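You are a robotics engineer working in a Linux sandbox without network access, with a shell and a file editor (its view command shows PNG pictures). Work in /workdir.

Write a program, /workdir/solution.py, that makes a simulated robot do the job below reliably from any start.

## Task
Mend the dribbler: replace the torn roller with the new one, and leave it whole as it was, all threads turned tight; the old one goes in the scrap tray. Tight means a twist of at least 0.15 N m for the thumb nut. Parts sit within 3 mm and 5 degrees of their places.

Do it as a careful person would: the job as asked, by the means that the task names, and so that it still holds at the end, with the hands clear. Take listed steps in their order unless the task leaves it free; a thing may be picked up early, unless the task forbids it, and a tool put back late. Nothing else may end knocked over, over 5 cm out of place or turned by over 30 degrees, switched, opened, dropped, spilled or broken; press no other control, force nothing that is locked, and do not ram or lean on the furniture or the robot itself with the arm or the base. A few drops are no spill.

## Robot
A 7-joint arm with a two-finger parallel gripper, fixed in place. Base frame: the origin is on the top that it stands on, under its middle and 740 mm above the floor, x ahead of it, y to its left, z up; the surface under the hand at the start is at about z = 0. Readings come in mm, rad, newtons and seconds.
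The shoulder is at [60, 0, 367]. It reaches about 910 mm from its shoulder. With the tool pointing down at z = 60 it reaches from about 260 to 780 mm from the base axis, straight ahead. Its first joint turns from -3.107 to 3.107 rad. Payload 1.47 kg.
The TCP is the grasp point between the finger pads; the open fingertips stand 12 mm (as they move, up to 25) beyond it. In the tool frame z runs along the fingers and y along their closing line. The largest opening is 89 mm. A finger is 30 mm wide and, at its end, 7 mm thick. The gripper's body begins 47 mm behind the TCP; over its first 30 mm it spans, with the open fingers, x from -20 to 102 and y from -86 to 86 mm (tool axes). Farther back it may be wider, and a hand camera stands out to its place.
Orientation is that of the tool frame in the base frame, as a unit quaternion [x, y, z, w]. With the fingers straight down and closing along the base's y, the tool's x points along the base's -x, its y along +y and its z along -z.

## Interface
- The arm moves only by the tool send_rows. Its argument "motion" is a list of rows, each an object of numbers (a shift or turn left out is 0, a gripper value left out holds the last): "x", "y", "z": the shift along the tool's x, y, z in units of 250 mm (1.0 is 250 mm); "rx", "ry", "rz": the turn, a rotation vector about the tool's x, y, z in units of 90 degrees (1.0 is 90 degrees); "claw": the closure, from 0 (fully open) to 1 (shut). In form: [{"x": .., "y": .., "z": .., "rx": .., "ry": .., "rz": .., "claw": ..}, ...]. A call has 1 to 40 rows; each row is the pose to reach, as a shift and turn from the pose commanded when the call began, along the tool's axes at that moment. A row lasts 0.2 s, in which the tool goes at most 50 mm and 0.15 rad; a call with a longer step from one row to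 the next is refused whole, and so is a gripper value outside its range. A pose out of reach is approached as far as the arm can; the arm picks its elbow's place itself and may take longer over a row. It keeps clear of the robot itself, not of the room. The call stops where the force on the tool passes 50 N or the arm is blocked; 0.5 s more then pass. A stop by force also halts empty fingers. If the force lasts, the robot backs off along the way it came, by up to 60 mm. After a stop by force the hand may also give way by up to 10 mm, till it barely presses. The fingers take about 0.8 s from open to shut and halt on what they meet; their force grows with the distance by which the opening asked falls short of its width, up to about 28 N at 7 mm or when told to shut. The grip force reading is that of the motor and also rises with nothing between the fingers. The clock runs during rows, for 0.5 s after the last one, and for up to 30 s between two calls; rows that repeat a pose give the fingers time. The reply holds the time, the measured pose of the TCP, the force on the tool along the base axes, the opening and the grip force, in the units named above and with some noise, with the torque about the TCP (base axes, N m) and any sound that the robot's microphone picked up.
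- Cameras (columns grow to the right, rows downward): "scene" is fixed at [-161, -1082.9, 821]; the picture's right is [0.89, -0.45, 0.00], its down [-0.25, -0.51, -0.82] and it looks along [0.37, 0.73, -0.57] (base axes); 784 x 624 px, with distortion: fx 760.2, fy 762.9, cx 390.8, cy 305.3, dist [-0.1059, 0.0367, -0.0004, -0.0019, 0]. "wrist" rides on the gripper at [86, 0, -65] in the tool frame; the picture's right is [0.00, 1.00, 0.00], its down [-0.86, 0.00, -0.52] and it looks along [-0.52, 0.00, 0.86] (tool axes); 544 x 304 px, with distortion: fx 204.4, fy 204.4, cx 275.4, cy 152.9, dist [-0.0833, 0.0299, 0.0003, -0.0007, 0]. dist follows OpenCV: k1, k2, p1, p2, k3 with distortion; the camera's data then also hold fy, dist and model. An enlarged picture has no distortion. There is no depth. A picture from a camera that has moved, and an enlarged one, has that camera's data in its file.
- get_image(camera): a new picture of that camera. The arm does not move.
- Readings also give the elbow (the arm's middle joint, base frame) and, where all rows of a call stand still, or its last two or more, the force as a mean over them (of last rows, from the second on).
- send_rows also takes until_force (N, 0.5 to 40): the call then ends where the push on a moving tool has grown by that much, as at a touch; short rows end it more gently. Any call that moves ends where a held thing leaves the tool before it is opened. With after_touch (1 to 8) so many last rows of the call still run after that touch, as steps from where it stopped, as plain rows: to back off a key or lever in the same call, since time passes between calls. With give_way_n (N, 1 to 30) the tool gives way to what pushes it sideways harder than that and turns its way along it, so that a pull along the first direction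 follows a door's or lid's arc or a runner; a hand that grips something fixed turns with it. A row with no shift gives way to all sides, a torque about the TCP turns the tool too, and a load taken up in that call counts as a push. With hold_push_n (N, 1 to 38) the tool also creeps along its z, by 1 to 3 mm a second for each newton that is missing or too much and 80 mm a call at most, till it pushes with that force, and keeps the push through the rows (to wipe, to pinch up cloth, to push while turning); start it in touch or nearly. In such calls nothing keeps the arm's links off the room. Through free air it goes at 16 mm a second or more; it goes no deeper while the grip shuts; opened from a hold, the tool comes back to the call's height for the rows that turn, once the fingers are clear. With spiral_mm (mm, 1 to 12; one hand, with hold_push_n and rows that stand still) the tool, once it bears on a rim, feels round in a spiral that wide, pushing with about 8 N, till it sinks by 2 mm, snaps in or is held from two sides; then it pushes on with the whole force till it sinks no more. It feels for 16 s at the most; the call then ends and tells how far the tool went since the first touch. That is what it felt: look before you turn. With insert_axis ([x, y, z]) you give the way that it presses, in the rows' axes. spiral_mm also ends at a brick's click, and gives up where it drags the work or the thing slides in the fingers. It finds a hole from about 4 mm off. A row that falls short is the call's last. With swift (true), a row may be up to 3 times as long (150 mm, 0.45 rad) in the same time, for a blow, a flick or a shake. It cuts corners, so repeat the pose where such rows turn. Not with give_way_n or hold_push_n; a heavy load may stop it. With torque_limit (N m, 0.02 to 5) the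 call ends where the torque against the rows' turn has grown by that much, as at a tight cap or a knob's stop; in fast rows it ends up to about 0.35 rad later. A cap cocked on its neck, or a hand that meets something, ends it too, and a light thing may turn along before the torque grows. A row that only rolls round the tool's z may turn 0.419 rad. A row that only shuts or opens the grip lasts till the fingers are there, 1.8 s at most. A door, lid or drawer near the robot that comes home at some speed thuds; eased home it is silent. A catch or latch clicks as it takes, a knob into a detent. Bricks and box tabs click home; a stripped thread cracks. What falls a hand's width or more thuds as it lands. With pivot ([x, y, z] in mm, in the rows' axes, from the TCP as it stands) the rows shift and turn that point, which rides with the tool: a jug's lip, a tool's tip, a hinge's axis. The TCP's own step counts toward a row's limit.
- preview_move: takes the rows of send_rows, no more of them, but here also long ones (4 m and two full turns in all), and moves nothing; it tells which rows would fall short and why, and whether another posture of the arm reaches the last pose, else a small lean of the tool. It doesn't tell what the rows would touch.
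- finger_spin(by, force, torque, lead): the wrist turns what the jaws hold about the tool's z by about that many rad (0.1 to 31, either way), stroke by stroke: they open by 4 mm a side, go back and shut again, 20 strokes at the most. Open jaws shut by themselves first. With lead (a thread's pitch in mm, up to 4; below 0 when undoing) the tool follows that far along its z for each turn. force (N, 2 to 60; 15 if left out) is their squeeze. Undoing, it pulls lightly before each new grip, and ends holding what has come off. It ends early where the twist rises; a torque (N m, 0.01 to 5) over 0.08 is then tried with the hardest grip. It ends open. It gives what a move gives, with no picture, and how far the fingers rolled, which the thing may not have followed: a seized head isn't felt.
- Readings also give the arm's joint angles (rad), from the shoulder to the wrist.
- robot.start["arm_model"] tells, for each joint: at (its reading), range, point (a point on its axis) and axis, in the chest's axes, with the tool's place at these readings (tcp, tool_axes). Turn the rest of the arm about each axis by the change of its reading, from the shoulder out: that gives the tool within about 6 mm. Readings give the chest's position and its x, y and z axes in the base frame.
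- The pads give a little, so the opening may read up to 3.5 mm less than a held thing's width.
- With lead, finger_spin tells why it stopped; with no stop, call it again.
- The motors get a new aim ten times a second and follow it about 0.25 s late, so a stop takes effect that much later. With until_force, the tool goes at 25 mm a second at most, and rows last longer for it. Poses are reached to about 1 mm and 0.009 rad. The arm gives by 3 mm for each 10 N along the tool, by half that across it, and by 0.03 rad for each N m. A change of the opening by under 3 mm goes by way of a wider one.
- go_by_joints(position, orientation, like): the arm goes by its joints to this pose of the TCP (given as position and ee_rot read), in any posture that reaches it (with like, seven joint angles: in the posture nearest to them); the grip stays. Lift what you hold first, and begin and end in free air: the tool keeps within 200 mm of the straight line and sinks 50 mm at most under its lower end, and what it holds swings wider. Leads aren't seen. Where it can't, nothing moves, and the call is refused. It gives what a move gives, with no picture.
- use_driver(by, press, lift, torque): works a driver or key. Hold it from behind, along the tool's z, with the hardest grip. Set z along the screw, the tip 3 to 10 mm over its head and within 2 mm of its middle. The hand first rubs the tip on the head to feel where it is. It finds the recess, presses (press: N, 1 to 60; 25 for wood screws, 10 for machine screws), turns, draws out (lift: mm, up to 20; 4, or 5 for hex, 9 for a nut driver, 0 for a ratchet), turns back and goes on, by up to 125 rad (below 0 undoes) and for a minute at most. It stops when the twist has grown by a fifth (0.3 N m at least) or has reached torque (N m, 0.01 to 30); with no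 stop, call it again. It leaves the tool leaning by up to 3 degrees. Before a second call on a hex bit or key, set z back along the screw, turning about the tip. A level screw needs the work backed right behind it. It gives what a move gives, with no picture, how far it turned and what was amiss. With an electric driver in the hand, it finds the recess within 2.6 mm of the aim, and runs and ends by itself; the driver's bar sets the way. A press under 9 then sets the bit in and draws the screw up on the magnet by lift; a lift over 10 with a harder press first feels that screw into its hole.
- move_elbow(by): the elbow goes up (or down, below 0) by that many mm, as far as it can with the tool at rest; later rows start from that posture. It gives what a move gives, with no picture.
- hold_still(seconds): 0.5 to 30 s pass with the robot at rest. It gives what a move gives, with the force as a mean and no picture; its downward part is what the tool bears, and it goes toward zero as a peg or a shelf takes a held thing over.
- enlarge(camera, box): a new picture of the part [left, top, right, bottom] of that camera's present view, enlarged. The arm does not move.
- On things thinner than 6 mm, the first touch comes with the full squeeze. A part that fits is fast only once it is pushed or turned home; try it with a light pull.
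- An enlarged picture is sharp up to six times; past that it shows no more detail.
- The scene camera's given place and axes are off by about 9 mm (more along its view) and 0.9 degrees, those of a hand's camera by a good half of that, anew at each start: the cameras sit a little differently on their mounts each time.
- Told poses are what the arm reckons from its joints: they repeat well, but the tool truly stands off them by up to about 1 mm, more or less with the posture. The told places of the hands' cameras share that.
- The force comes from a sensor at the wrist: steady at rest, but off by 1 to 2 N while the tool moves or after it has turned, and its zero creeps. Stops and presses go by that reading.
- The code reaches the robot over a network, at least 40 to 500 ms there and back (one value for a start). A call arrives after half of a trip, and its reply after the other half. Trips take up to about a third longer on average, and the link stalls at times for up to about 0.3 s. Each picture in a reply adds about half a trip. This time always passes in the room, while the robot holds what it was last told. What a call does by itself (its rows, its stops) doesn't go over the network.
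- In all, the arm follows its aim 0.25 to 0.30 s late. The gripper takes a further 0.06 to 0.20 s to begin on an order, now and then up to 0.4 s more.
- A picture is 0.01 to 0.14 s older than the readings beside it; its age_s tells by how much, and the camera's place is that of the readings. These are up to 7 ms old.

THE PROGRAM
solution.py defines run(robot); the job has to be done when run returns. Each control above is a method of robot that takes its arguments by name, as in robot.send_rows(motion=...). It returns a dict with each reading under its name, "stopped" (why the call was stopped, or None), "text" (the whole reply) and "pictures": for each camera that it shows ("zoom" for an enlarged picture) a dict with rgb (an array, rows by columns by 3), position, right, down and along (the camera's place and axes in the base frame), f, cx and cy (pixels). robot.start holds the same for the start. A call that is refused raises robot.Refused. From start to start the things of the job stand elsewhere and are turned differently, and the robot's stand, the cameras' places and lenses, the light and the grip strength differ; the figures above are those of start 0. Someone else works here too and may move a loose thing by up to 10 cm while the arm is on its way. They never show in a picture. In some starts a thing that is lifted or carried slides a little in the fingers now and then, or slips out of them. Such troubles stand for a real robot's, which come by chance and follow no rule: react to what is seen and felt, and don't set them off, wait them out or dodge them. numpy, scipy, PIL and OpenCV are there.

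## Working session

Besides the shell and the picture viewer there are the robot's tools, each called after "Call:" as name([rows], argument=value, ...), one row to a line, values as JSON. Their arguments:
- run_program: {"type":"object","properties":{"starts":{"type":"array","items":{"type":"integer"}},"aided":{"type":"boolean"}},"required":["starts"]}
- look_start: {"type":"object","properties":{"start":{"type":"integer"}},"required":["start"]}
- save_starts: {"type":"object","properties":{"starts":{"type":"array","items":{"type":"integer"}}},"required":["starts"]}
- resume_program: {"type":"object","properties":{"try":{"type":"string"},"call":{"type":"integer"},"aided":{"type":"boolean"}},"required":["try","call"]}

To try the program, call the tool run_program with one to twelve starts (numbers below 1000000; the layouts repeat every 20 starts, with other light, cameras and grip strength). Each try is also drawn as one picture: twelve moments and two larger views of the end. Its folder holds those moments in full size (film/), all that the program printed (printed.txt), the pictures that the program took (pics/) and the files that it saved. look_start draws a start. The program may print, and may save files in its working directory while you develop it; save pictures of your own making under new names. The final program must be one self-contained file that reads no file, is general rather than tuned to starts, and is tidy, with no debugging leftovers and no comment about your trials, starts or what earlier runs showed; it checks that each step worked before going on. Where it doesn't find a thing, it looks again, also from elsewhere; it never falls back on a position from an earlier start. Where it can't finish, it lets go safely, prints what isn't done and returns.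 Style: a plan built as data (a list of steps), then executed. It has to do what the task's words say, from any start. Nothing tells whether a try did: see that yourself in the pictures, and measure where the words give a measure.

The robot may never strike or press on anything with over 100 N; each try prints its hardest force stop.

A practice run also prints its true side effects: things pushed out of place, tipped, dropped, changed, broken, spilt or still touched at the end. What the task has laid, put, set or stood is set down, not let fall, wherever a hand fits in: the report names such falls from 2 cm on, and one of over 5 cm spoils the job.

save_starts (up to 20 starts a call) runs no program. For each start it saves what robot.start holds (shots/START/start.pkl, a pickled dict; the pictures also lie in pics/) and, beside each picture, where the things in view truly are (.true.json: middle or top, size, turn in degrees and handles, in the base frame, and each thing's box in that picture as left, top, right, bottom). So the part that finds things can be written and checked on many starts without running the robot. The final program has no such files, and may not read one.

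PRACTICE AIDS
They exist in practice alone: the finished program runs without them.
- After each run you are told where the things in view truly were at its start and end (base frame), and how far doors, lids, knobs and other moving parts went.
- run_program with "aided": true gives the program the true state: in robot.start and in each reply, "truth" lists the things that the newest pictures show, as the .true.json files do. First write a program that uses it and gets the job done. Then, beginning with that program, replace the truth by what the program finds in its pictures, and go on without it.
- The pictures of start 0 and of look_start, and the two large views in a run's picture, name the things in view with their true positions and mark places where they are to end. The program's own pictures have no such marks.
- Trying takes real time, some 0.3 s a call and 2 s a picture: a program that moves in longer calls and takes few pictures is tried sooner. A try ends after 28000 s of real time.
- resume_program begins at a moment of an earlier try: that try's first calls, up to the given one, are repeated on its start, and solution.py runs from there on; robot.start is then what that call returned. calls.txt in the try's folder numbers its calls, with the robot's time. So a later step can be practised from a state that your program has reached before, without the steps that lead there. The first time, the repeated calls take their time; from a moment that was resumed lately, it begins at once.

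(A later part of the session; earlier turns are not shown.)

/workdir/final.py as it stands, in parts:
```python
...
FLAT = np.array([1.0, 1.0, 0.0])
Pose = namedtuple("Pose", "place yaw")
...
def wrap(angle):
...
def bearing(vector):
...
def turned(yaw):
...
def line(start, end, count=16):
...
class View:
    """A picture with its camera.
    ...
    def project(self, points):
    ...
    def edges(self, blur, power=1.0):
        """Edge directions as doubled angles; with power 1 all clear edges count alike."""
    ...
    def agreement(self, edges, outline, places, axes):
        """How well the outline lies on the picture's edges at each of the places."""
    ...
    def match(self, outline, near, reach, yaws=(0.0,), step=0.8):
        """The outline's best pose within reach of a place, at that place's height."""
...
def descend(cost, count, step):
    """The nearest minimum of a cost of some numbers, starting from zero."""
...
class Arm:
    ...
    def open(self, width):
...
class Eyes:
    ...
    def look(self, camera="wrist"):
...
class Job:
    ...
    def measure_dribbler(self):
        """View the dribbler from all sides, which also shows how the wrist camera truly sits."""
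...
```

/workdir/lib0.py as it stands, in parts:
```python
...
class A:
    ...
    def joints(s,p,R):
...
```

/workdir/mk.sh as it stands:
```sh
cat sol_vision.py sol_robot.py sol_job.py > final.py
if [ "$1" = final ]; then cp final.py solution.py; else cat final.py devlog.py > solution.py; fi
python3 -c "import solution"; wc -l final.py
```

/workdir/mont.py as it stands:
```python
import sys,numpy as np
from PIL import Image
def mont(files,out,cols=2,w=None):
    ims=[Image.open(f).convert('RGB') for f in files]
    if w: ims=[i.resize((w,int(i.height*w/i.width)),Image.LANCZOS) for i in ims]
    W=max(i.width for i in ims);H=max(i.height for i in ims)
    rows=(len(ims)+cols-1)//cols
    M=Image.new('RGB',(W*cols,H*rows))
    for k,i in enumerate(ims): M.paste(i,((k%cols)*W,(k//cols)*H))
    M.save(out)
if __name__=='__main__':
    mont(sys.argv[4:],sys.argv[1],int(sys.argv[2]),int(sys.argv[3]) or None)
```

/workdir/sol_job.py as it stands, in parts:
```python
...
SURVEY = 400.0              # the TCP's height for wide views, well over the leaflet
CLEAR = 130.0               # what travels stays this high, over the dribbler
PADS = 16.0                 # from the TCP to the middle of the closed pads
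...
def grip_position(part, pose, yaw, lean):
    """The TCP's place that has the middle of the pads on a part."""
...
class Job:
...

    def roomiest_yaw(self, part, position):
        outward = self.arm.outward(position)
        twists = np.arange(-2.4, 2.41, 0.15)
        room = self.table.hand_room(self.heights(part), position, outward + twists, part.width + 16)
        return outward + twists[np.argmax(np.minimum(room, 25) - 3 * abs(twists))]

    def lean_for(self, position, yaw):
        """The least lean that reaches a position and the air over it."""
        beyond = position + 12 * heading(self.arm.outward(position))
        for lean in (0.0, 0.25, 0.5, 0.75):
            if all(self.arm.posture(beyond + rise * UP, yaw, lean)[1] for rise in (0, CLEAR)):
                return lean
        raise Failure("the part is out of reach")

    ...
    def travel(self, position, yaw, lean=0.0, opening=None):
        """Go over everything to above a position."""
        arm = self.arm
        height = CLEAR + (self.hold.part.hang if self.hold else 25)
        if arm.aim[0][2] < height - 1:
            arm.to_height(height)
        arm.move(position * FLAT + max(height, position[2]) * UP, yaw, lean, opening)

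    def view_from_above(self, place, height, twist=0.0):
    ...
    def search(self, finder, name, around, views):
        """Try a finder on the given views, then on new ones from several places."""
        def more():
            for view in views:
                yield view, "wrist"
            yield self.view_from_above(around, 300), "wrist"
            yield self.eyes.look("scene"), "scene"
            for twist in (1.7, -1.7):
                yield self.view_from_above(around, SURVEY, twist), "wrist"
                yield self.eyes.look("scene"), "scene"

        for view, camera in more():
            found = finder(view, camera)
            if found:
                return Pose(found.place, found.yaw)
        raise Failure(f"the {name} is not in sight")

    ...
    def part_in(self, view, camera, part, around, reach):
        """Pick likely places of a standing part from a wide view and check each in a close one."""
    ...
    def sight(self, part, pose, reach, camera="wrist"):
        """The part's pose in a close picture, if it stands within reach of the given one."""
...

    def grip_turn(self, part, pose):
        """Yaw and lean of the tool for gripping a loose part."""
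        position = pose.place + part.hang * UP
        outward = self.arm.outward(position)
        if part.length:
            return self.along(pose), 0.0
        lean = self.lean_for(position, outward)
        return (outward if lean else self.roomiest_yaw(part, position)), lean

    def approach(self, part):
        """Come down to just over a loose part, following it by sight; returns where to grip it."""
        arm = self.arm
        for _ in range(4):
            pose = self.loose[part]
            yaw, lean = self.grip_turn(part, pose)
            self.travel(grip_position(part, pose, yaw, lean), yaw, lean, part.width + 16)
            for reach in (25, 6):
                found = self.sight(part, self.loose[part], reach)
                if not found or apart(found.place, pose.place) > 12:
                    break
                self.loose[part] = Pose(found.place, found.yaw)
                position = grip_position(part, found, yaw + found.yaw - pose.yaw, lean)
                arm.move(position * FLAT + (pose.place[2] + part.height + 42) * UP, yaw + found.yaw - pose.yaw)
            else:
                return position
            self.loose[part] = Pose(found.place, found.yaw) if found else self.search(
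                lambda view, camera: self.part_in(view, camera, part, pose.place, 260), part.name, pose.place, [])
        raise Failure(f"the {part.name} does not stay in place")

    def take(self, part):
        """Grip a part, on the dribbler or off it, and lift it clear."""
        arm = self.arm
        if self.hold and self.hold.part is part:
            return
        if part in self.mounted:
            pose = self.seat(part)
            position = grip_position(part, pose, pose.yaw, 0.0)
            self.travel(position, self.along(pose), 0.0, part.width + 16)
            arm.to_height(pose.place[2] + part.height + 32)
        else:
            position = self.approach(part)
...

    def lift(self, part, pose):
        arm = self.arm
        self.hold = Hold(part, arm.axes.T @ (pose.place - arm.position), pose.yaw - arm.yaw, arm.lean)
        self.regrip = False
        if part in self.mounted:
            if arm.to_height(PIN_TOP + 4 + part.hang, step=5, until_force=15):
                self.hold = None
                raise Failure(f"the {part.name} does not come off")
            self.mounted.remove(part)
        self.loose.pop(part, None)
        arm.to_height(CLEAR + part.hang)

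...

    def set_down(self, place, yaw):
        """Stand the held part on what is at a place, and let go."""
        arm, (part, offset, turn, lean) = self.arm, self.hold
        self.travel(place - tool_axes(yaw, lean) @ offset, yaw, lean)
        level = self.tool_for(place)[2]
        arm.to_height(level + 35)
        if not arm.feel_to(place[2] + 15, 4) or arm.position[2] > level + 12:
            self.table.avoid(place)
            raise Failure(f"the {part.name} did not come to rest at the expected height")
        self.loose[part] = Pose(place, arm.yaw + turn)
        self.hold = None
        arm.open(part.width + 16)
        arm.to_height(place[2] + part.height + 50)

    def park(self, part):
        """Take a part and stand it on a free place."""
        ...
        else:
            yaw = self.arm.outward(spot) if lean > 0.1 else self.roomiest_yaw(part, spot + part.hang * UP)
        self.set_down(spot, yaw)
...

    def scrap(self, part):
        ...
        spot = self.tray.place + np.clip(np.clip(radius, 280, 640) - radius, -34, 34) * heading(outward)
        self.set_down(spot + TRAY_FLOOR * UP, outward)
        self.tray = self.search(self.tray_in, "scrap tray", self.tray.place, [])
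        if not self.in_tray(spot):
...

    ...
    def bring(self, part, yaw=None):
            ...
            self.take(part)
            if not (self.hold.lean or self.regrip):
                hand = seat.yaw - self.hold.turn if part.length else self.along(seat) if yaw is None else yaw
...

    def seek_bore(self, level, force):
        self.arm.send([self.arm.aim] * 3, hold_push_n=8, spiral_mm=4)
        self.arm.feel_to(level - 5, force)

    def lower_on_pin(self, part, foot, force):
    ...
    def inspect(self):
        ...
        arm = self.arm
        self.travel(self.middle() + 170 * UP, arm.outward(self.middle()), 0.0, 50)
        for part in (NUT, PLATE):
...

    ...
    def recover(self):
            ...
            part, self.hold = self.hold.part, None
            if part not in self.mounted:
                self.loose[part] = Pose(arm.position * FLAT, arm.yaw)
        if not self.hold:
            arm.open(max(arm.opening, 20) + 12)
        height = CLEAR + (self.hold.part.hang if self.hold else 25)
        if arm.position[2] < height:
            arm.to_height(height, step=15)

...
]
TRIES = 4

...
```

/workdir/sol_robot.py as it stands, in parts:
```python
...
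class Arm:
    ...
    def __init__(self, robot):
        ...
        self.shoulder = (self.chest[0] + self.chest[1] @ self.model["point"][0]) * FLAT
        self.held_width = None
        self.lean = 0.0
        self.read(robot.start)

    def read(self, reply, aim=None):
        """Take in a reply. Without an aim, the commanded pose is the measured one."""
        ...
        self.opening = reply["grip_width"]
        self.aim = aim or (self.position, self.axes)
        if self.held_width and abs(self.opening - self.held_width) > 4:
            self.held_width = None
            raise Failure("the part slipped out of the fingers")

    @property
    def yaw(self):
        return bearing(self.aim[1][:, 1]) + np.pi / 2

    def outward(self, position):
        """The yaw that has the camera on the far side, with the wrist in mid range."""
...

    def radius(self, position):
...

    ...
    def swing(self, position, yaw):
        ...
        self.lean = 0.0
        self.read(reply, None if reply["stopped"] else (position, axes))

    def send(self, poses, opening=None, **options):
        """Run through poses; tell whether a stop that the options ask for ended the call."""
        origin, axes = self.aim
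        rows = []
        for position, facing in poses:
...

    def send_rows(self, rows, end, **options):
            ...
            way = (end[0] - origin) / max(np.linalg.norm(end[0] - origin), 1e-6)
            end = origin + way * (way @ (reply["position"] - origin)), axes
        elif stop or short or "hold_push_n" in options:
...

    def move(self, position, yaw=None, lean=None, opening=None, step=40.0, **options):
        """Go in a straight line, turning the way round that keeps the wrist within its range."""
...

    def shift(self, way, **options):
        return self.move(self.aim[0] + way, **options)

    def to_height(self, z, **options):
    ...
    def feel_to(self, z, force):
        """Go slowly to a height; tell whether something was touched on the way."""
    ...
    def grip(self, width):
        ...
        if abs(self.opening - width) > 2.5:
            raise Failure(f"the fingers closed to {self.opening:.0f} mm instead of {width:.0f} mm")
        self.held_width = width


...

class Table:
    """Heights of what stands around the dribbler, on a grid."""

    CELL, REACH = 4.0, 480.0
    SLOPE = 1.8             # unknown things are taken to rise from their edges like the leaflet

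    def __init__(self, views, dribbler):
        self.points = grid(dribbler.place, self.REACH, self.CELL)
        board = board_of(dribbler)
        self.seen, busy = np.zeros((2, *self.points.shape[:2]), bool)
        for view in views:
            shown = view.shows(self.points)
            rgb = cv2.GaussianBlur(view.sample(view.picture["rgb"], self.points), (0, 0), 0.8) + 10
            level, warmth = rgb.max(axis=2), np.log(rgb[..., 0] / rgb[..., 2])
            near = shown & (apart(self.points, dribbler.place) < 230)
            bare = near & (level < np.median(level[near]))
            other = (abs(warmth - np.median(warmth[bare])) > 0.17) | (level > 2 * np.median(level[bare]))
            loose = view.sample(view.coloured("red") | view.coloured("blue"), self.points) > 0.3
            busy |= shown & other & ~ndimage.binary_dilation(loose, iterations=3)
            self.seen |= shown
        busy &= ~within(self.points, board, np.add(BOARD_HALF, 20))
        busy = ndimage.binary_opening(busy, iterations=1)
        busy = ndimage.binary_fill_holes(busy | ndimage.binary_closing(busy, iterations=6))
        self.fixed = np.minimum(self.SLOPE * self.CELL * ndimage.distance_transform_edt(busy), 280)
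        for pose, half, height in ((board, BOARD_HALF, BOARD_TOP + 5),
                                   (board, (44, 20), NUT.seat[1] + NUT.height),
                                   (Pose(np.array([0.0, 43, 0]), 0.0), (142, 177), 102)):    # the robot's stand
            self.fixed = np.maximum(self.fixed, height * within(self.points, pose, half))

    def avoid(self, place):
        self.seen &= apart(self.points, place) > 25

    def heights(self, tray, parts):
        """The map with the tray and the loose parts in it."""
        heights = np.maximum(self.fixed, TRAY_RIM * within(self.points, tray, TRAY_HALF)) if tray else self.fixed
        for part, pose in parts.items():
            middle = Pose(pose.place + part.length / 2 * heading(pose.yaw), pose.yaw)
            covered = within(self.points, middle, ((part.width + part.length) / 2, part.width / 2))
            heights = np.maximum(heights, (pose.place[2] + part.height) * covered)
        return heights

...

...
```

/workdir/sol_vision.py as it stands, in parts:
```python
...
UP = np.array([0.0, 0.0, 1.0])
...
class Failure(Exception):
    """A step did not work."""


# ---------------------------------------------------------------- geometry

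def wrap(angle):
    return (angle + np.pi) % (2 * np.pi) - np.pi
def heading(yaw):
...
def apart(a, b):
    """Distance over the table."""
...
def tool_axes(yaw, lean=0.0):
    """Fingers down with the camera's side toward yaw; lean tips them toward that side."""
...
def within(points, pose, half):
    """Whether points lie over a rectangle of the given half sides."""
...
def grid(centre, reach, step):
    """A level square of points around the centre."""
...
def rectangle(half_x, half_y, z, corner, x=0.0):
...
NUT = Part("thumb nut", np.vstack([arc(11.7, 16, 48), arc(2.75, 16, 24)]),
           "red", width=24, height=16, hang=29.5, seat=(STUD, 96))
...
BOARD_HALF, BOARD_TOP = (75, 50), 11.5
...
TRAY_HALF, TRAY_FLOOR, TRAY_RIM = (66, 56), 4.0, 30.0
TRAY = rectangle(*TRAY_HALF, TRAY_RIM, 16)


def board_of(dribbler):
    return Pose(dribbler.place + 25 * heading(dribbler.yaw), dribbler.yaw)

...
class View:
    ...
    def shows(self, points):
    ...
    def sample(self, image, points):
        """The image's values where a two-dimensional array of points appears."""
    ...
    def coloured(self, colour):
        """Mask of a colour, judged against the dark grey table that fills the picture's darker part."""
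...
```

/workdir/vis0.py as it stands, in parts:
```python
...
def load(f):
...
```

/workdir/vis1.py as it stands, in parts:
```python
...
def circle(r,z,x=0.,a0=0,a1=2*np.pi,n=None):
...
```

View /tmp/m.png

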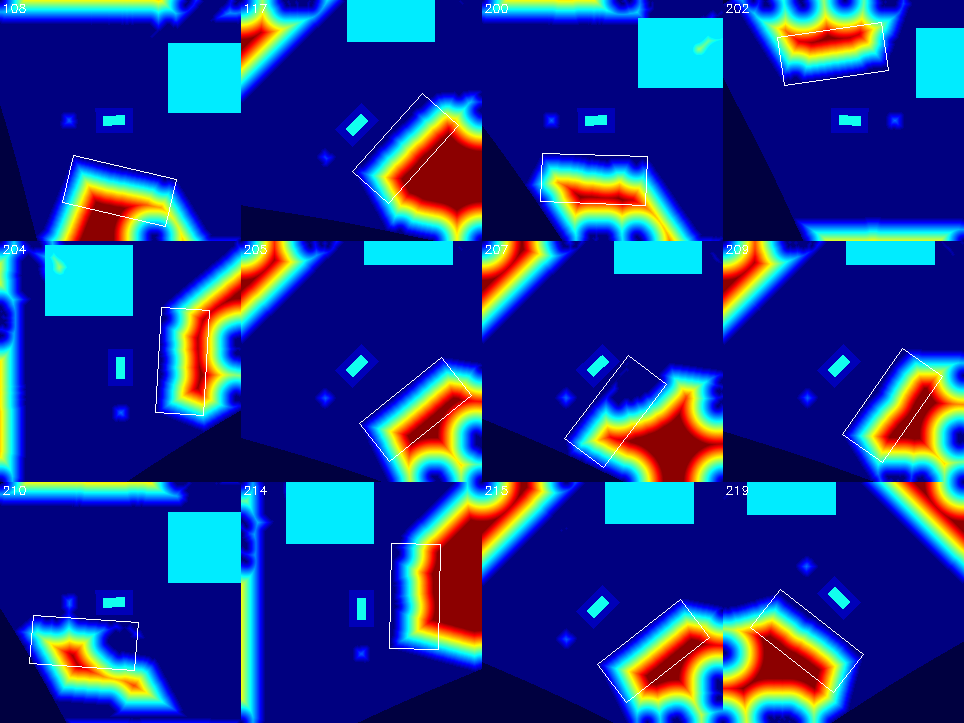

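```bash
cd /workdir; cat > leaf.py <<'E'
import glob,json,sys,time,numpy as np,cv2
from final import *
from vis0 import load
def views_of(d):
    L=[json.loads(l) for l in open(d+'/log.jsonl')]
    fix=np.array(json.load(open(sorted(glob.glob(d+'/p*survey*.json'))[0]))['fix'])
    fs=sorted(glob.glob(d+'/p*measure_dribbler.look.png'))
    fs=fs[:2] if int(d.split('/')[-1][:3])>=15 else fs[-2:]
    T={t['name']:t for r in L[:60] for t in r['truth'] or [] if 'centre' in t}
    a,b=np.array(T['drive gear']['centre'],float),np.array(T['thumb nut']['centre'],float)
    return [View(load(f)[0],fix) for f in fs],T,Pose(a*FLAT,bearing(b-a))
def LEAF(run=134,top=265,half=210):
    return np.vstack([line([-half,0,0],[half,0,0],32),line([-half,run,top],[half,run,top],16)]+[line([s*half,0,0],[s*half,run,top],24) for s in(1,-1)])
if __name__=='__main__':
    ims=[]
    for d in ['runs/015_start210','runs/015_start207','runs/015_start202']:
        vs,T,dr=views_of(d); lf=T['leaflet']; R=turned(np.radians(lf['yaw'])); c=np.array(lf['centre'])*FLAT+R@[0,-96.5,0]
        for v in vs:
            im=v.picture['rgb'][:,:,::-1].copy()
            for p in v.project(c+LEAF()[:,:3]@R.T): cv2.circle(im,tuple(np.clip(p,-999,2000).round().astype(int).tolist()),1,(0,255,0),-1)
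            ims.append(im)
    cv2.imwrite('/tmp/m.png',np.vstack([np.hstack(ims[i:i+2]) for i in range(0,len(ims),2)]))
    for d in sorted(glob.glob('runs/01[345]*')):
        vs,T,dr=views_of(d); lf=T['leaflet']; R=turned(np.radians(lf['yaw'])); c=np.array(lf['centre'])*FLAT+R@[0,-96.5,0]
        print(d[-7:],np.round((c-dr.place)@turned(dr.yaw))[:2],round(np.degrees(wrap(np.radians(lf['yaw'])-dr.yaw))),end='; ')
E
python3 leaf.py
```

```text
Traceback (most recent call last):
  File "/workdir/leaf.py", line 24, in <module>
    vs,T,dr=views_of(d); lf=T['leaflet']; R=turned(np.radians(lf['yaw'])); c=np.array(lf['centre'])*FLAT+R@[0,-96.5,0]
            ~~~~~~~~^^^
  File "/workdir/leaf.py", line 11, in views_of
    return [View(load(f)[0],fix) for f in fs],T,Pose(a*FLAT,bearing(b-a))
            ~~~~^^^^^^^^^^^^^^^^
  File "/workdir/final.py", line 143, in __init__
    self.position = picture["position"] + correction[:3] @ axes + correction[6:]
                    ~~~~~~~~~~~~~~~~~~~~~~~~~~~~~~~~~~~~~~~~~~~~^~~~~~~~~~~~~~~~
ValueError: operands could not be broadcast together with shapes (3,) (0,) 
```

View /tmp/m.png

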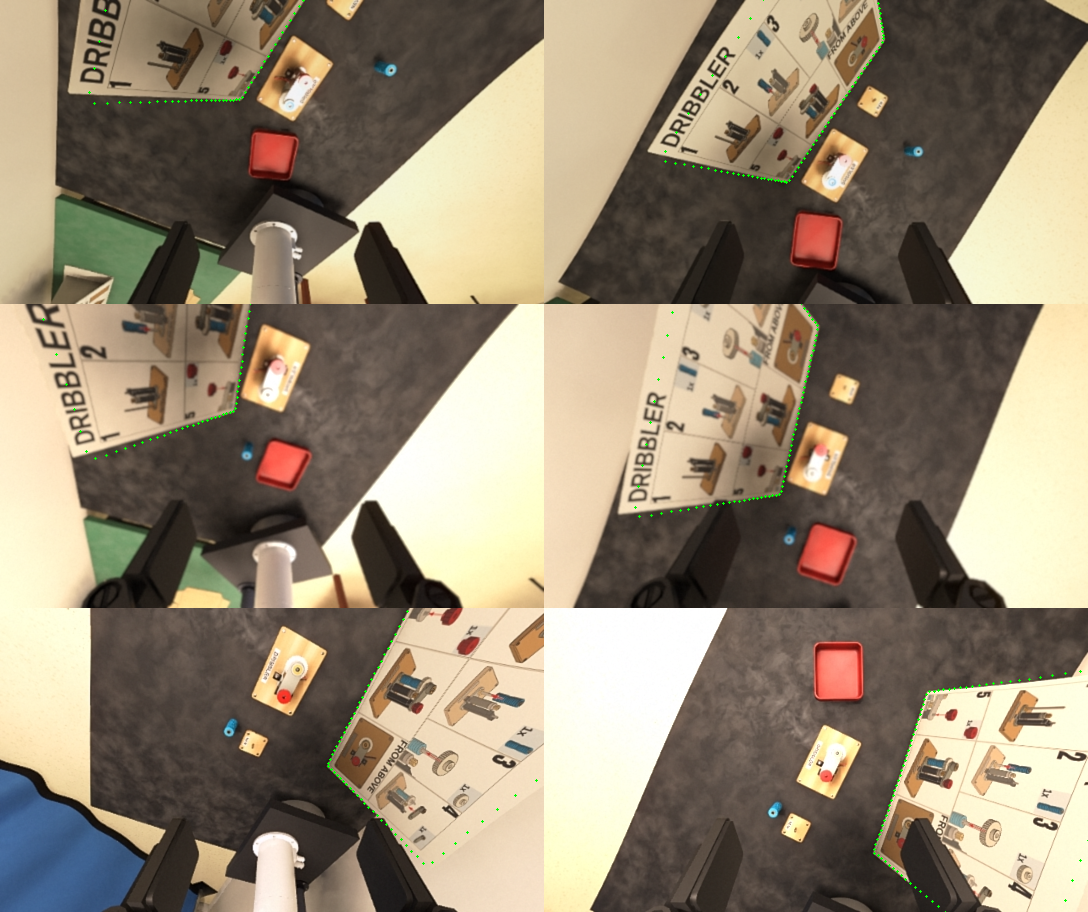

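```bash
cd /workdir; cat > leaf2.py <<'E'
from leaf import *
D=[]
for d in sorted(glob.glob('runs/01[45]*')):
    vs,T,dr=views_of(d); lf=T['leaflet']; R=turned(np.radians(lf['yaw'])); c=np.array(lf['centre'])*FLAT+R@[0,-96.5,0]
    D.append((d,vs,c,np.radians(lf['yaw']),dr))
    print(d[-3:],np.round((c-dr.place)@turned(dr.yaw))[:2],round(np.degrees(wrap(np.radians(lf['yaw'])-dr.yaw))),end='; ')
E=[[v.edges(1.5) for v in x[1]] for x in D]
def cost(p):
    return -np.mean([v.agreement(e,LEAF(*p[:3]),(c+turned(y)@[0,p[3],0])[None],turned(y))[0] for (d,vs,c,y,dr),es in zip(D,E) for v,e in zip(vs,es)])
for r0 in (150,170,185):
    x=descend(lambda x:cost(x+[r0,265,210,0]),4,4); print('\n',x+[r0,265,210,0],cost(x+[r0,265,210,0]))
E
python3 leaf2.py
```

```text
101 [-31. 159.] -6; 103 [-26. 160.] -2; 106 [ 33. 157.] -4; 108 [-18. 187.] -13; 111 [-80. 186.] -12; 112 [114. 103.] 5; 113 [  6. 177.] -4; 117 [-42. 107.] 3; 124 [ -5. 152.] -3; 138 [-30. 144.] 13; 139 [  6. 116.] 7; 147 [116.  85.] 9; 108 [-18. 187.] -13; 117 [-42. 107.] 3; 200 [ 30. 139.] -2; 202 [-29. 170.] 8; 204 [ -5. 152.] -3; 205 [-27. 193.] -6; 207 [116.  85.] 9; 209 [  3. 168.] 10; 210 [139.  65.] -4; 214 [-25. 118.] -1; 215 [-20. 185.] -7; 219 [  6. 116.] 7; 
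 [152.87627311 262.85364609 212.94642447   1.03344555] -0.5410752193180219

 [153.01615243 262.66291919 212.98646216   1.01978003] -0.5410600666066044

 [152.95185016 262.73008203 212.96741411   1.11545352] -0.5410369012472475
```

```bash
cd /workdir; cat > leaf3.py <<'E'
from leaf import *
O=LEAF(153,263,213)
for d in sorted(glob.glob('runs/01[45]*')):
    vs,T,dr=views_of(d); lf=T['leaflet']; y=np.radians(lf['yaw']); c=np.array(lf['centre'])*FLAT+turned(y)@[0,-95.5,0]
    t=time.time(); out=[]
    for v in vs:
        f=v.match(O,dr.place+turned(dr.yaw)@[25,160,0],200,dr.yaw+np.radians(np.arange(-30,31,2.5)),step=8)
        out.append(f"{np.round((f.place-c)@turned(y))[:2]} {np.degrees(wrap(f.yaw-y)):.1f} q{f.score:.2f}")
    print(d[-3:],*out,round(time.time()-t,1))
E
python3 leaf3.py
```

```text
101 [-3.  1.] 0.2 q0.46 [-1.  0.] 0.0 q0.59 2.5
103 [-2. -0.] 0.3 q0.40 [-2. -1.] 0.1 q0.66 2.4
106 [ 1. -1.] -0.8 q0.37 [1. 1.] -0.5 q0.62 2.3
108 [-1.  1.] 0.1 q0.43 [-1.  1.] -0.0 q0.69 2.4
111 [-1. -1.] 1.0 q0.45 [-2. -1.] 0.4 q0.64 2.4
112 [ 0. -2.] -0.8 q0.40 [1. 0.] -0.6 q0.62 2.4
113 [-2.  0.] 0.2 q0.38 [-1. -0.] -0.0 q0.64 2.5
117 [-2.  0.] -0.6 q0.48 [-2.  2.] -0.5 q0.62 2.6
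124 [-2.  1.] 0.3 q0.42 [-2.  1.] 0.2 q0.57 2.4
138 [-1.  2.] -0.0 q0.48 [1. 2.] 0.2 q0.58 2.3
139 [3. 2.] 0.3 q0.46 [1. 0.] 0.2 q0.69 2.4
147 [-2. -1.] -0.2 q0.47 [-1. -1.] -0.1 q0.66 2.5
108 [-2.  1.] 0.0 q0.43 [-3.  2.] -0.2 q0.71 2.5
117 [-3.  1.] -0.6 q0.48 [-2.  1.] -0.5 q0.61 2.5
200 [-1.  1.] -1.2 q0.38 [-1.  2.] -0.8 q0.64 2.4
202 [ 2. -0.] -0.1 q0.46 [ 2. -2.] -0.0 q0.59 2.5
204 [-6.  1.] 0.6 q0.42 [-2. -1.] 0.7 q0.66 2.4
205 [-3.  0.] 0.3 q0.41 [-1.  0.] 0.3 q0.68 2.6
207 [-2. -2.] -1.1 q0.40 [ 0. -1.] -0.5 q0.67 2.5
209 [-3.  1.] -1.2 q0.42 [-0.  2.] -0.5 q0.55 3.5
210 [-0. -3.] -0.7 q0.43 [ 0. -1.] -0.4 q0.73 2.4
214 [-4.  0.] -0.3 q0.47 [-4.  0.] -0.4 q0.62 2.4
215 [-3. -0.] 0.7 q0.40 [-3. -1.] 0.3 q0.67 2.6
219 [-1. -0.] 0.6 q0.42 [-1.  1.] 0.5 q0.65 2.4
```

```bash
cd /workdir; d=runs/015_start200; awk '$1>=203 && $1<=217' $d/match.txt; python3 mont.py /tmp/m.png 2 544 $d/p205*.png $d/p215*.png runs/015_start219/p109*.png runs/015_start219/p111*.png; awk '$1>=104 && $1<=112' runs/015_start219/match.txt; python3 show.py 015_start209 park.set_down 0 >/dev/null; python3 - <<'E'
import json
L=[json.loads(l) for l in open('/workdir/runs/015_start209/log.jsonl')]
for i,r in enumerate(L):
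    if r['tag']=='recover.open': print([(q['n'],q['tag'][-25:],q['position'],[t['centre'] for t in q['truth'] if t['name']=='drive gear']) for q in L[i-2:i+1]])
E
```

```text
203 156 near [ 269.4 -292.6    0. ] d [-20.1 -14.8] yaw 264.5 q 0.34
206 156 near [315.5 -54.1   4. ] d [-0.5  0.1] yaw 95.2 q 0.29
207 156 near [ 131.4 -296.6    0. ] d [-1.9 -0.2] yaw 13.3 q 0.22
208 156 near [ 253.8 -248.3   11.5] d [ 2.  -2.9] yaw 274.1 q 0.36
209 156 near [ 425.4 -152.6    0. ] d [-1.   6.3] yaw 81.0 q 0.31
210 156 near [ 232.5 -238.6   11.5] d [-0.3  2. ] yaw 239.8 q 0.24
211 156 near [ 290.5 -312.1   11.5] d [0.2 0.5] yaw 300.5 q 0.35
212 156 near [ 425.4 -110.6    0. ] d [0.8 2. ] yaw 45.3 q 0.29
213 156 near [ 163.4 -266.6    0. ] d [ 4.4 -8.7] yaw 204.1 q 0.40
215 156 near [ 303.4 -208.6    0. ] d [-2.3 -2.3] yaw 269.7 q 0.52
217 156 near [ 301.1 -210.9    0. ] d [ 12.1 -22. ] yaw 261.1 q 0.30
104 72 near [390.2 315.    0. ] d [  1.3 -23.7] yaw 68.7 q 0.06
107 72 near [392.2 147.    0. ] d [0.9 1.1] yaw 0.0 q 0.61
109 72 near [393.1 148.1   0. ] d [ 0.1 -4. ] yaw 0.0 q 0.65
111 72 near [393.2 144.1   0. ] d [2.2 0.3] yaw 0.0 q 0.49
[(130, 'park.take.lift.to_height', [526.7, -145.0, 155.8], [[527.0, -145.0, 137.0]]), (131, 'park.set_down.travel', [507.0, -312.8, 155.3], [[510.0, -273.0, 7.0]]), (132, 'recover.open', [507.1, -312.8, 155.0], [[510.0, -273.0, 7.0]])]
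```

View /tmp/m.png

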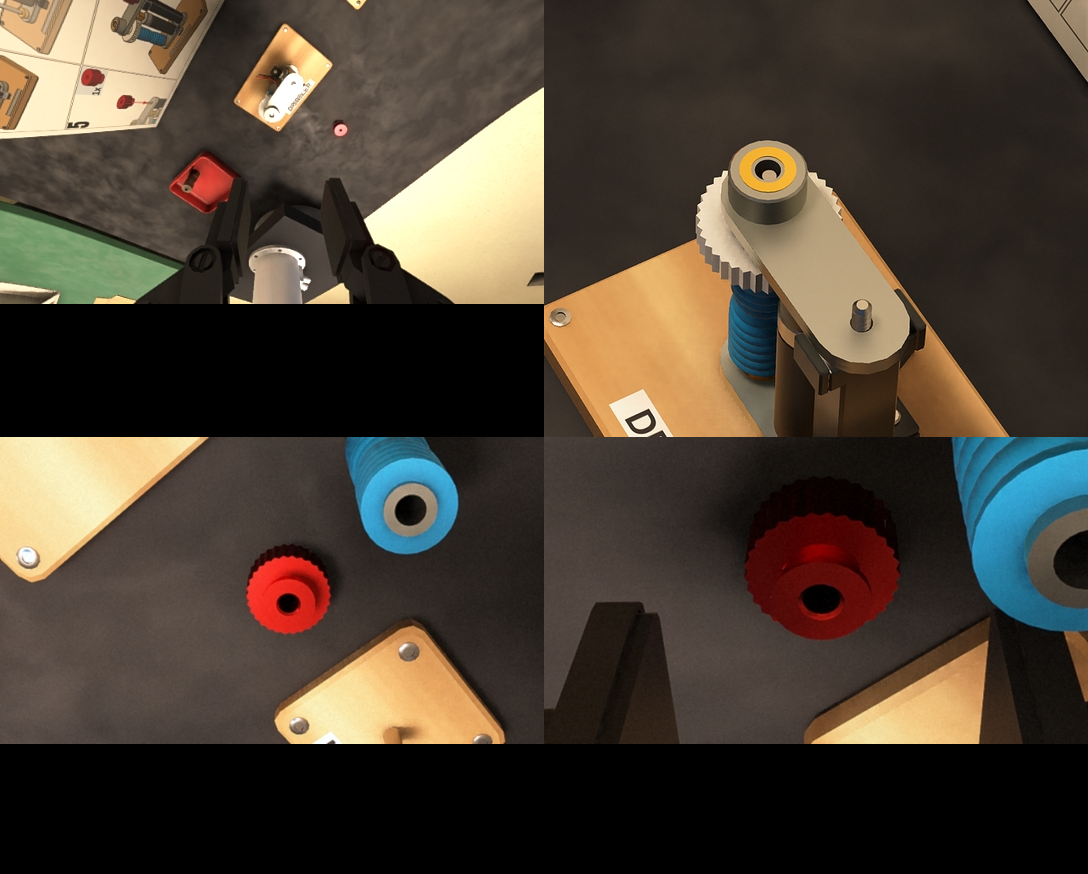

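```bash
cd /workdir; cp sol_*.py bak/; cat > ed.py <<'E'
class Ed:
    def __init__(s,f): s.f=f; s.s=open(f).read()
    def rep(s,a,b):
        assert s.s.count(a)==1,(s.s.count(a),a)
        s.s=s.s.replace(a,b)
    def between(s,a,b,new):
        assert s.s.count(a)==1,(s.s.count(a),a)
        i=s.s.index(a); j=len(s.s) if b is None else s.s.index(b,i+1)
        s.s=s.s[:i]+new+s.s[j:]
    def save(s): open(s.f,'w').write(s.s)
E
python3 - <<'E'
from ed import Ed
e=Ed('sol_vision.py')
e.rep('''    """A step did not work."""
''','''    """A step did not work."""


class Missing(Failure):
    """A thing is not where it was looked for."""
''')
e.rep('''TRAY = rectangle(*TRAY_HALF, TRAY_RIM, 16)
''','''TRAY = rectangle(*TRAY_HALF, TRAY_RIM, 16)
LEAFLET_HALF, LEAFLET_DEPTH, LEAFLET_TOP = 213, 193, np.array([0, 153, 263])     # from its lower edge's middle
LEAFLET = np.vstack([line([-LEAFLET_HALF, 0, 0], [LEAFLET_HALF, 0, 0], 32)]
                    + [line([x, 0, 0], LEAFLET_TOP + [x, 0, 0], 24) for x in (-LEAFLET_HALF, LEAFLET_HALF)])
''')
e.save()

e=Ed('sol_robot.py')
e.rep('''        origin, axes = self.aim
        reply = self.robot.send_rows(motion=rows, **options)''','''        origin = self.aim[0]
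        reply = self.robot.send_rows(motion=rows, **options)''')
e.rep('''(reply["position"] - origin)), axes''','''(reply["position"] - origin)), end[1]''')
e.between('''    def move(self, position''','''    def shift(self''','''    def route(self, position, yaw=None, lean=None, step=40.0):
        """Poses on a straight line, turning the way round that keeps the wrist within its range."""
        origin, turn = self.aim[0], 0.0
        if yaw is not None:
            outward = self.outward(origin)
            twist = self.joints[6] + wrap(outward - self.yaw - self.joints[6])
            turn = wrap(self.outward(position) - outward) + twist - wrap(self.outward(position) - yaw)
        tip = 0.0 if lean is None else lean - self.lean
        count = int(np.ceil(max(np.linalg.norm(position - origin) / step, np.hypot(turn, tip) / 0.13, 1)))
        return [(origin + t * (position - origin), tool_axes(self.yaw + t * turn, self.lean + t * tip))
                for t in np.arange(1, count + 1) / count]

    def move(self, position, yaw=None, lean=None, opening=None, step=40.0, **options):
        poses = self.route(position, yaw, lean, step)
        size = 40 if yaw is None else 20        # keeps the turn of one call under half a round
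        return any(self.send(poses[i:i + size], opening, **options) for i in range(0, len(poses), size))

''')
e.rep('''        self.held_width = None
        self.lean = 0.0
''','''        self.held_width = None
''')
e.rep('''        self.lean = 0.0
        self.read(reply, None if''','''        self.read(reply, None if''')
e.rep('''        self.aim = aim or (self.position, self.axes)
''','''        self.aim = aim or (self.position, self.axes)
        lean = np.arcsin(np.clip(self.aim[1][2, 0], -1, 1))
        self.lean = lean if abs(lean) > 0.06 else 0.0
''')
e.between('''class Table:''',None,'''class Table:
    """Heights of what stands around the dribbler, on a grid."""

    CELL, REACH = 4.0, 480.0
    LEVELS = np.arange(3, 280, 8)

    def __init__(self, views, dribbler):
        self.points = grid(dribbler.place, self.REACH, self.CELL)
        board = board_of(dribbler)
        self.seen, busy = np.zeros((2, *self.points.shape[:2]), bool)
        for view in views:
            shown = view.shows(self.points)
            rgb = cv2.GaussianBlur(view.sample(view.picture["rgb"], self.points), (0, 0), 0.8) + 10
            level, warmth = rgb.max(axis=2), np.log(rgb[..., 0] / rgb[..., 2])
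            near = shown & (apart(self.points, dribbler.place) < 230)
            bare = near & (level < np.median(level[near]))
            other = (abs(warmth - np.median(warmth[bare])) > 0.17) | (level > 2 * np.median(level[bare]))
            loose = view.sample(view.coloured("red") | view.coloured("blue"), self.points) > 0.3
            busy |= shown & other & ~ndimage.binary_dilation(loose, iterations=3)
            self.seen |= shown
        busy &= ~within(self.points, board, np.add(BOARD_HALF, 20))
        busy = ndimage.binary_opening(busy, iterations=1)
        busy = ndimage.binary_fill_holes(busy | ndimage.binary_closing(busy, iterations=6))
        # Unknown things are taken to rise from their edges; only the leaflet is tall.
        self.fixed = 1.8 * self.distances(~busy)
        leaflet = max((view.match(LEAFLET, board.place + turned(board.yaw) @ [0, 160, 0], 200,
                                  board.yaw + np.radians(np.arange(-30, 31, 2.5)), step=8) for view in views),
                      key=lambda found: found.score)
        if leaflet.score > 0.4:
            along, back, _ = np.moveaxis((self.points - leaflet.place) @ turned(leaflet.yaw), 2, 0)
            under = (abs(along) < LEAFLET_HALF + 5) & (back > -5) & (back < LEAFLET_DEPTH + 5)
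            face = LEAFLET_TOP[2] * np.minimum((back + 8) / LEAFLET_TOP[1], 1)
            self.fixed = np.maximum(np.minimum(self.fixed, 25), face * under)
        for pose, half, height in ((board, BOARD_HALF, BOARD_TOP), (board, (42, 18), NUT.seat[1] + NUT.height),
                                   (Pose(np.array([0.0, 43, 0]), 0.0), (142, 177), 102)):    # the robot's stand
            self.fixed = np.maximum(self.fixed, height * within(self.points, pose, half))

    def avoid(self, place):
        self.seen &= apart(self.points, place) > 25

    def heights(self, tray, parts):
        """The map with the tray and the loose parts in it."""
        rim = within(self.points, tray, TRAY_HALF) & ~within(self.points, tray, np.subtract(TRAY_HALF, 8))
        heights = np.maximum.reduce([self.fixed, TRAY_RIM * rim, TRAY_FLOOR * within(self.points, tray, TRAY_HALF)])
        for part, pose in parts.items():
            middle = Pose(pose.place + part.length / 2 * heading(pose.yaw), pose.yaw)
            covered = within(self.points, middle, ((part.width + part.length) / 2, part.width / 2))
            heights = np.maximum(heights, (pose.place[2] + part.height) * covered)
        return heights

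    def distances(self, blocked):
        return self.CELL * ndimage.distance_transform_edt(~blocked)

    def hand_room(self, heights, poses, opening):
        """For each pose of the tool, how far the hand stays from everything."""
        gap = opening / 2
        sections = ((22, -15, 15, gap + 8), (0, -15, 15, gap + 20), (-20, -20, 20, gap + 42),
                    (-47, -40, 40, gap + 42), (-47, 0, 105, 28), (-95, -85, 105, 60), (-200, -60, 60, 60))
        hand = np.array([(x, y, z) for z, back, front, side in sections
                         for x in np.linspace(back, front, 12) for y in np.linspace(-side, side, 12)])
        free = np.array([self.distances(heights > level) for level in self.LEVELS])
        room = []
        for position, axes in poses:
            points = position + hand @ axes.T
            layers = np.maximum(np.searchsorted(self.LEVELS, points[:, 2]) - 1, 0)
            cells = (points - self.points[0, 0])[:, :2] / self.CELL
            gaps = ndimage.map_coordinates(free, [layers, *cells.T], order=1, mode="nearest")
            room.append(gaps.min() - 100 * np.mean(gaps < 1))
        return np.array(room)
''')
e.save()

e=Ed('sol_job.py')
e.between('''    def roomiest_yaw(''','''    def lean_for(''','''    def roomiest_yaw(self, part, pose):
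        """The tool's yaw with the most room, and the least twist of the wrist, for a part at a pose."""
        outward = self.arm.outward(pose.place)
        yaws = pose.yaw + np.array([0, np.pi]) if part.length else outward + np.arange(-2.7, 2.71, 0.15)
        poses = [(grip_position(part, pose, yaw, 0.0), tool_axes(yaw)) for yaw in yaws]
        room = self.table.hand_room(self.heights(part), poses, part.width + 16)
        return yaws[np.argmax(np.minimum(room, 25) - 3 * abs(wrap(yaws - outward)))]

''')
e.rep('''        arm.move(position * FLAT + max(height, position[2]) * UP, yaw, lean, opening)
''','''        goal = position * FLAT + max(height, position[2]) * UP
        if self.table and self.table.hand_room(self.table.fixed, arm.route(goal, yaw, lean), 40).min() < 25:
            arm.to_height(HIGH)
            arm.move(goal * FLAT + HIGH * UP, yaw, lean)
        arm.move(goal, yaw, lean, opening)
''')
e.rep('''CLEAR = 130.0 ''','''HIGH = 345.0                # the TCP's height for passing the leaflet
CLEAR = 130.0 ''')
e.rep('''raise Failure(f"the {name} is not in sight")''','''raise Missing(f"the {name} is not in sight")''')
e.between('''    def grip_turn(''','''    def lift(''','''    def grip_turn(self, part, pose):
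        """Yaw and lean of the tool for gripping a loose part."""
        outward = self.arm.outward(pose.place)
        lean = 0.0 if part.length else self.lean_for(pose.place + part.hang * UP, outward)
        return (outward if lean else self.roomiest_yaw(part, pose)), lean

    def approach(self, part):
        """Come down to just over a loose part, following it by sight; returns where to grip it."""
        arm = self.arm
        for _ in range(4):
            pose = self.loose[part]
            yaw, lean = self.grip_turn(part, pose)
            self.travel(grip_position(part, pose, yaw, lean), yaw, lean, part.width + 16)
            for reach in (25, 6):
                found = self.sight(part, self.loose[part], reach)
                if not found or apart(found.place, pose.place) > 12:
                    break
                self.loose[part] = Pose(found.place, found.yaw)
                position = grip_position(part, found, yaw + found.yaw - pose.yaw, lean)
                arm.move(position * FLAT + (pose.place[2] + part.height + 42) * UP, yaw + found.yaw - pose.yaw)
            else:
                return position
            self.loose[part] = Pose(found.place, found.yaw) if found else self.search(
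                lambda view, camera: self.part_in(view, camera, part, pose.place, 260), part.name, pose.place, [])
        raise Missing(f"the {part.name} does not stay in place")

    def close_on(self, part, level):
        if self.arm.feel_to(level, 8) and self.arm.position[2] > level + 3:
            raise Failure(f"the fingers met something on their way down to the {part.name}")
        self.arm.grip(part.width)

    def grip_mounted(self, part):
        seat = self.seat(part)
        position = grip_position(part, seat, seat.yaw, 0.0)
        self.travel(position, self.along(seat), 0.0, part.width + 16)
        self.arm.to_height(seat.place[2] + part.height + 36)
        self.close_on(part, position[2])
        return seat

    def grip_loose(self, part):
        self.close_on(part, self.approach(part)[2])
        return self.sight(part, self.loose[part], 4) or self.loose[part]

    def take(self, part):
        """Grip a part, on the dribbler or off it, and lift it clear."""
        if self.hold:
            return
        try:
            pose = self.grip_mounted(part) if part in self.mounted else self.grip_loose(part)
        except Missing:
            # A part that is not on its pin is on the table, and the other way round.
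            self.loose.setdefault(part, Pose(self.arm.position * FLAT, self.arm.yaw))
            self.mounted ^= {part}
            raise
        self.lift(part, pose)

''')
e.rep('''    def set_down(self, place, yaw):
        """Stand the held part on what is at a place, and let go."""
        arm, (part, offset, turn, lean) = self.arm, self.hold
        self.travel(place - tool_axes(yaw, lean) @ offset, yaw, lean)
''','''    def set_down(self, place, yaw, tilt=0.0):
        """Stand the held part on what is at a place, and let go."""
        arm, (part, offset, turn, lean) = self.arm, self.hold
        self.travel(place - tool_axes(yaw, lean + tilt) @ offset, yaw, lean + tilt)
''')
e.rep("self.roomiest_yaw(part, spot + part.hang * UP)","self.roomiest_yaw(part, Pose(spot, 0.0))")
e.rep('''        self.set_down(spot + TRAY_FLOOR * UP, outward)
''','''        self.set_down(spot + TRAY_FLOOR * UP, outward, -0.11 if arm.radius(spot) < 260 else 0.0)
''')
e.rep('''        self.arm.send([self.arm.aim] * 3, hold_push_n=8, spiral_mm=4)
''','''        self.arm.send([self.arm.aim] * 3, hold_push_n=8, spiral_mm=4)
        self.arm.move(self.arm.aim[0], lean=0.0)        # the spiral leaves the tool leaning a little
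''')
e.rep("self.travel(self.middle() + 170 * UP, arm.outward(self.middle()), 0.0, 50)","self.travel(self.middle() + 170 * UP, arm.outward(self.middle()) + next(self.sides), 0.0, 50)")
e.rep('''            if part not in self.mounted:
                self.loose[part] = Pose(arm.position * FLAT, arm.yaw)
        if not self.hold:
''','''            self.loose[part] = Pose(arm.position * FLAT, arm.yaw)
            if apart(arm.position, self.seat(part).place) < part.grip_at + 8:
                self.mounted.add(part)      # it has likely slid down its pin
        if not self.hold and arm.opening > 2:
''')
e.rep("TRIES = 4","TRIES = 6")
e.save()
E
sed -i 's/raise Failure(f"the fingers closed to/raise Missing(f"the fingers closed to/' sol_robot.py; sh mk.sh
```

```text
1097 final.py
```

```bash
cd /workdir; sed -i 's/raise Missing(f"the fingers closed to/raise Failure(f"the fingers closed to/' sol_robot.py; python3 - <<'E'
from ed import Ed
e=Ed('sol_robot.py')
e.rep('''        lean = np.arcsin(np.clip(self.aim[1][2, 0], -1, 1))
        self.lean = lean if abs(lean) > 0.06 else 0.0
''','')
e.rep('''    def outward(self, position):''','''    @property
    def lean(self):
        return np.arcsin(self.aim[1][2, 0])

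    def outward(self, position):''')
e.rep("LEVELS = np.arange(3, 280, 8)","LEVELS = np.arange(4.5, 280, 8)")
e.save()
e=Ed('sol_job.py')
e.rep('''        except Missing:
            # A part that is not on its pin is on the table, and the other way round.
            self.loose.setdefault(part, Pose(self.arm.position * FLAT, self.arm.yaw))
            self.mounted ^= {part}
            raise
''','''        except Failure as trouble:
            # A part that is not on its pin is on the table, and the other way round.
            if part in self.mounted or isinstance(trouble, Missing):
                self.loose.setdefault(part, Pose(self.arm.position * FLAT, self.arm.yaw))
                self.mounted ^= {part}
            raise
''')
e.rep("if not (self.hold.lean or self.regrip):","if self.hold.lean < 0.1 and not self.regrip:")
e.save()
E
sh mk.sh; python3 - <<'E'
import time
from leaf import *
ims=[]
for d in sorted(glob.glob('runs/015*'))[4:]:
    vs,T,dr=views_of(d); t0=time.time(); t=Table(vs,dr); t1=time.time()
    r=t.hand_room(t.fixed,[(dr.place+turned(dr.yaw)@[u,0,155],tool_axes(y)) for u in (0,48) for y in np.arange(0,6.28,.3)],40)
    print(d[-3:],r.min().round(),round(t1-t0,1),round(time.time()-t1,2),end='; ')
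    im=cv2.applyColorMap((t.fixed.clip(0,280)*0.9).astype(np.uint8),cv2.COLORMAP_JET); im[~t.seen]//=2; ims.append(im)
cv2.imwrite('/tmp/m.png',np.vstack([np.hstack(ims[i:i+4]) for i in range(0,len(ims),4)]))
E
```

```text
1100 final.py
204 148.0 2.0 0.05; 205 184.0 1.8 0.05; 207 66.0 1.8 0.05; 209 167.0 1.8 0.05; 210 71.0 1.8 0.05; 214 115.0 1.7 0.05; 215 173.0 1.9 0.06; 219 115.0 1.8 0.05; 
```

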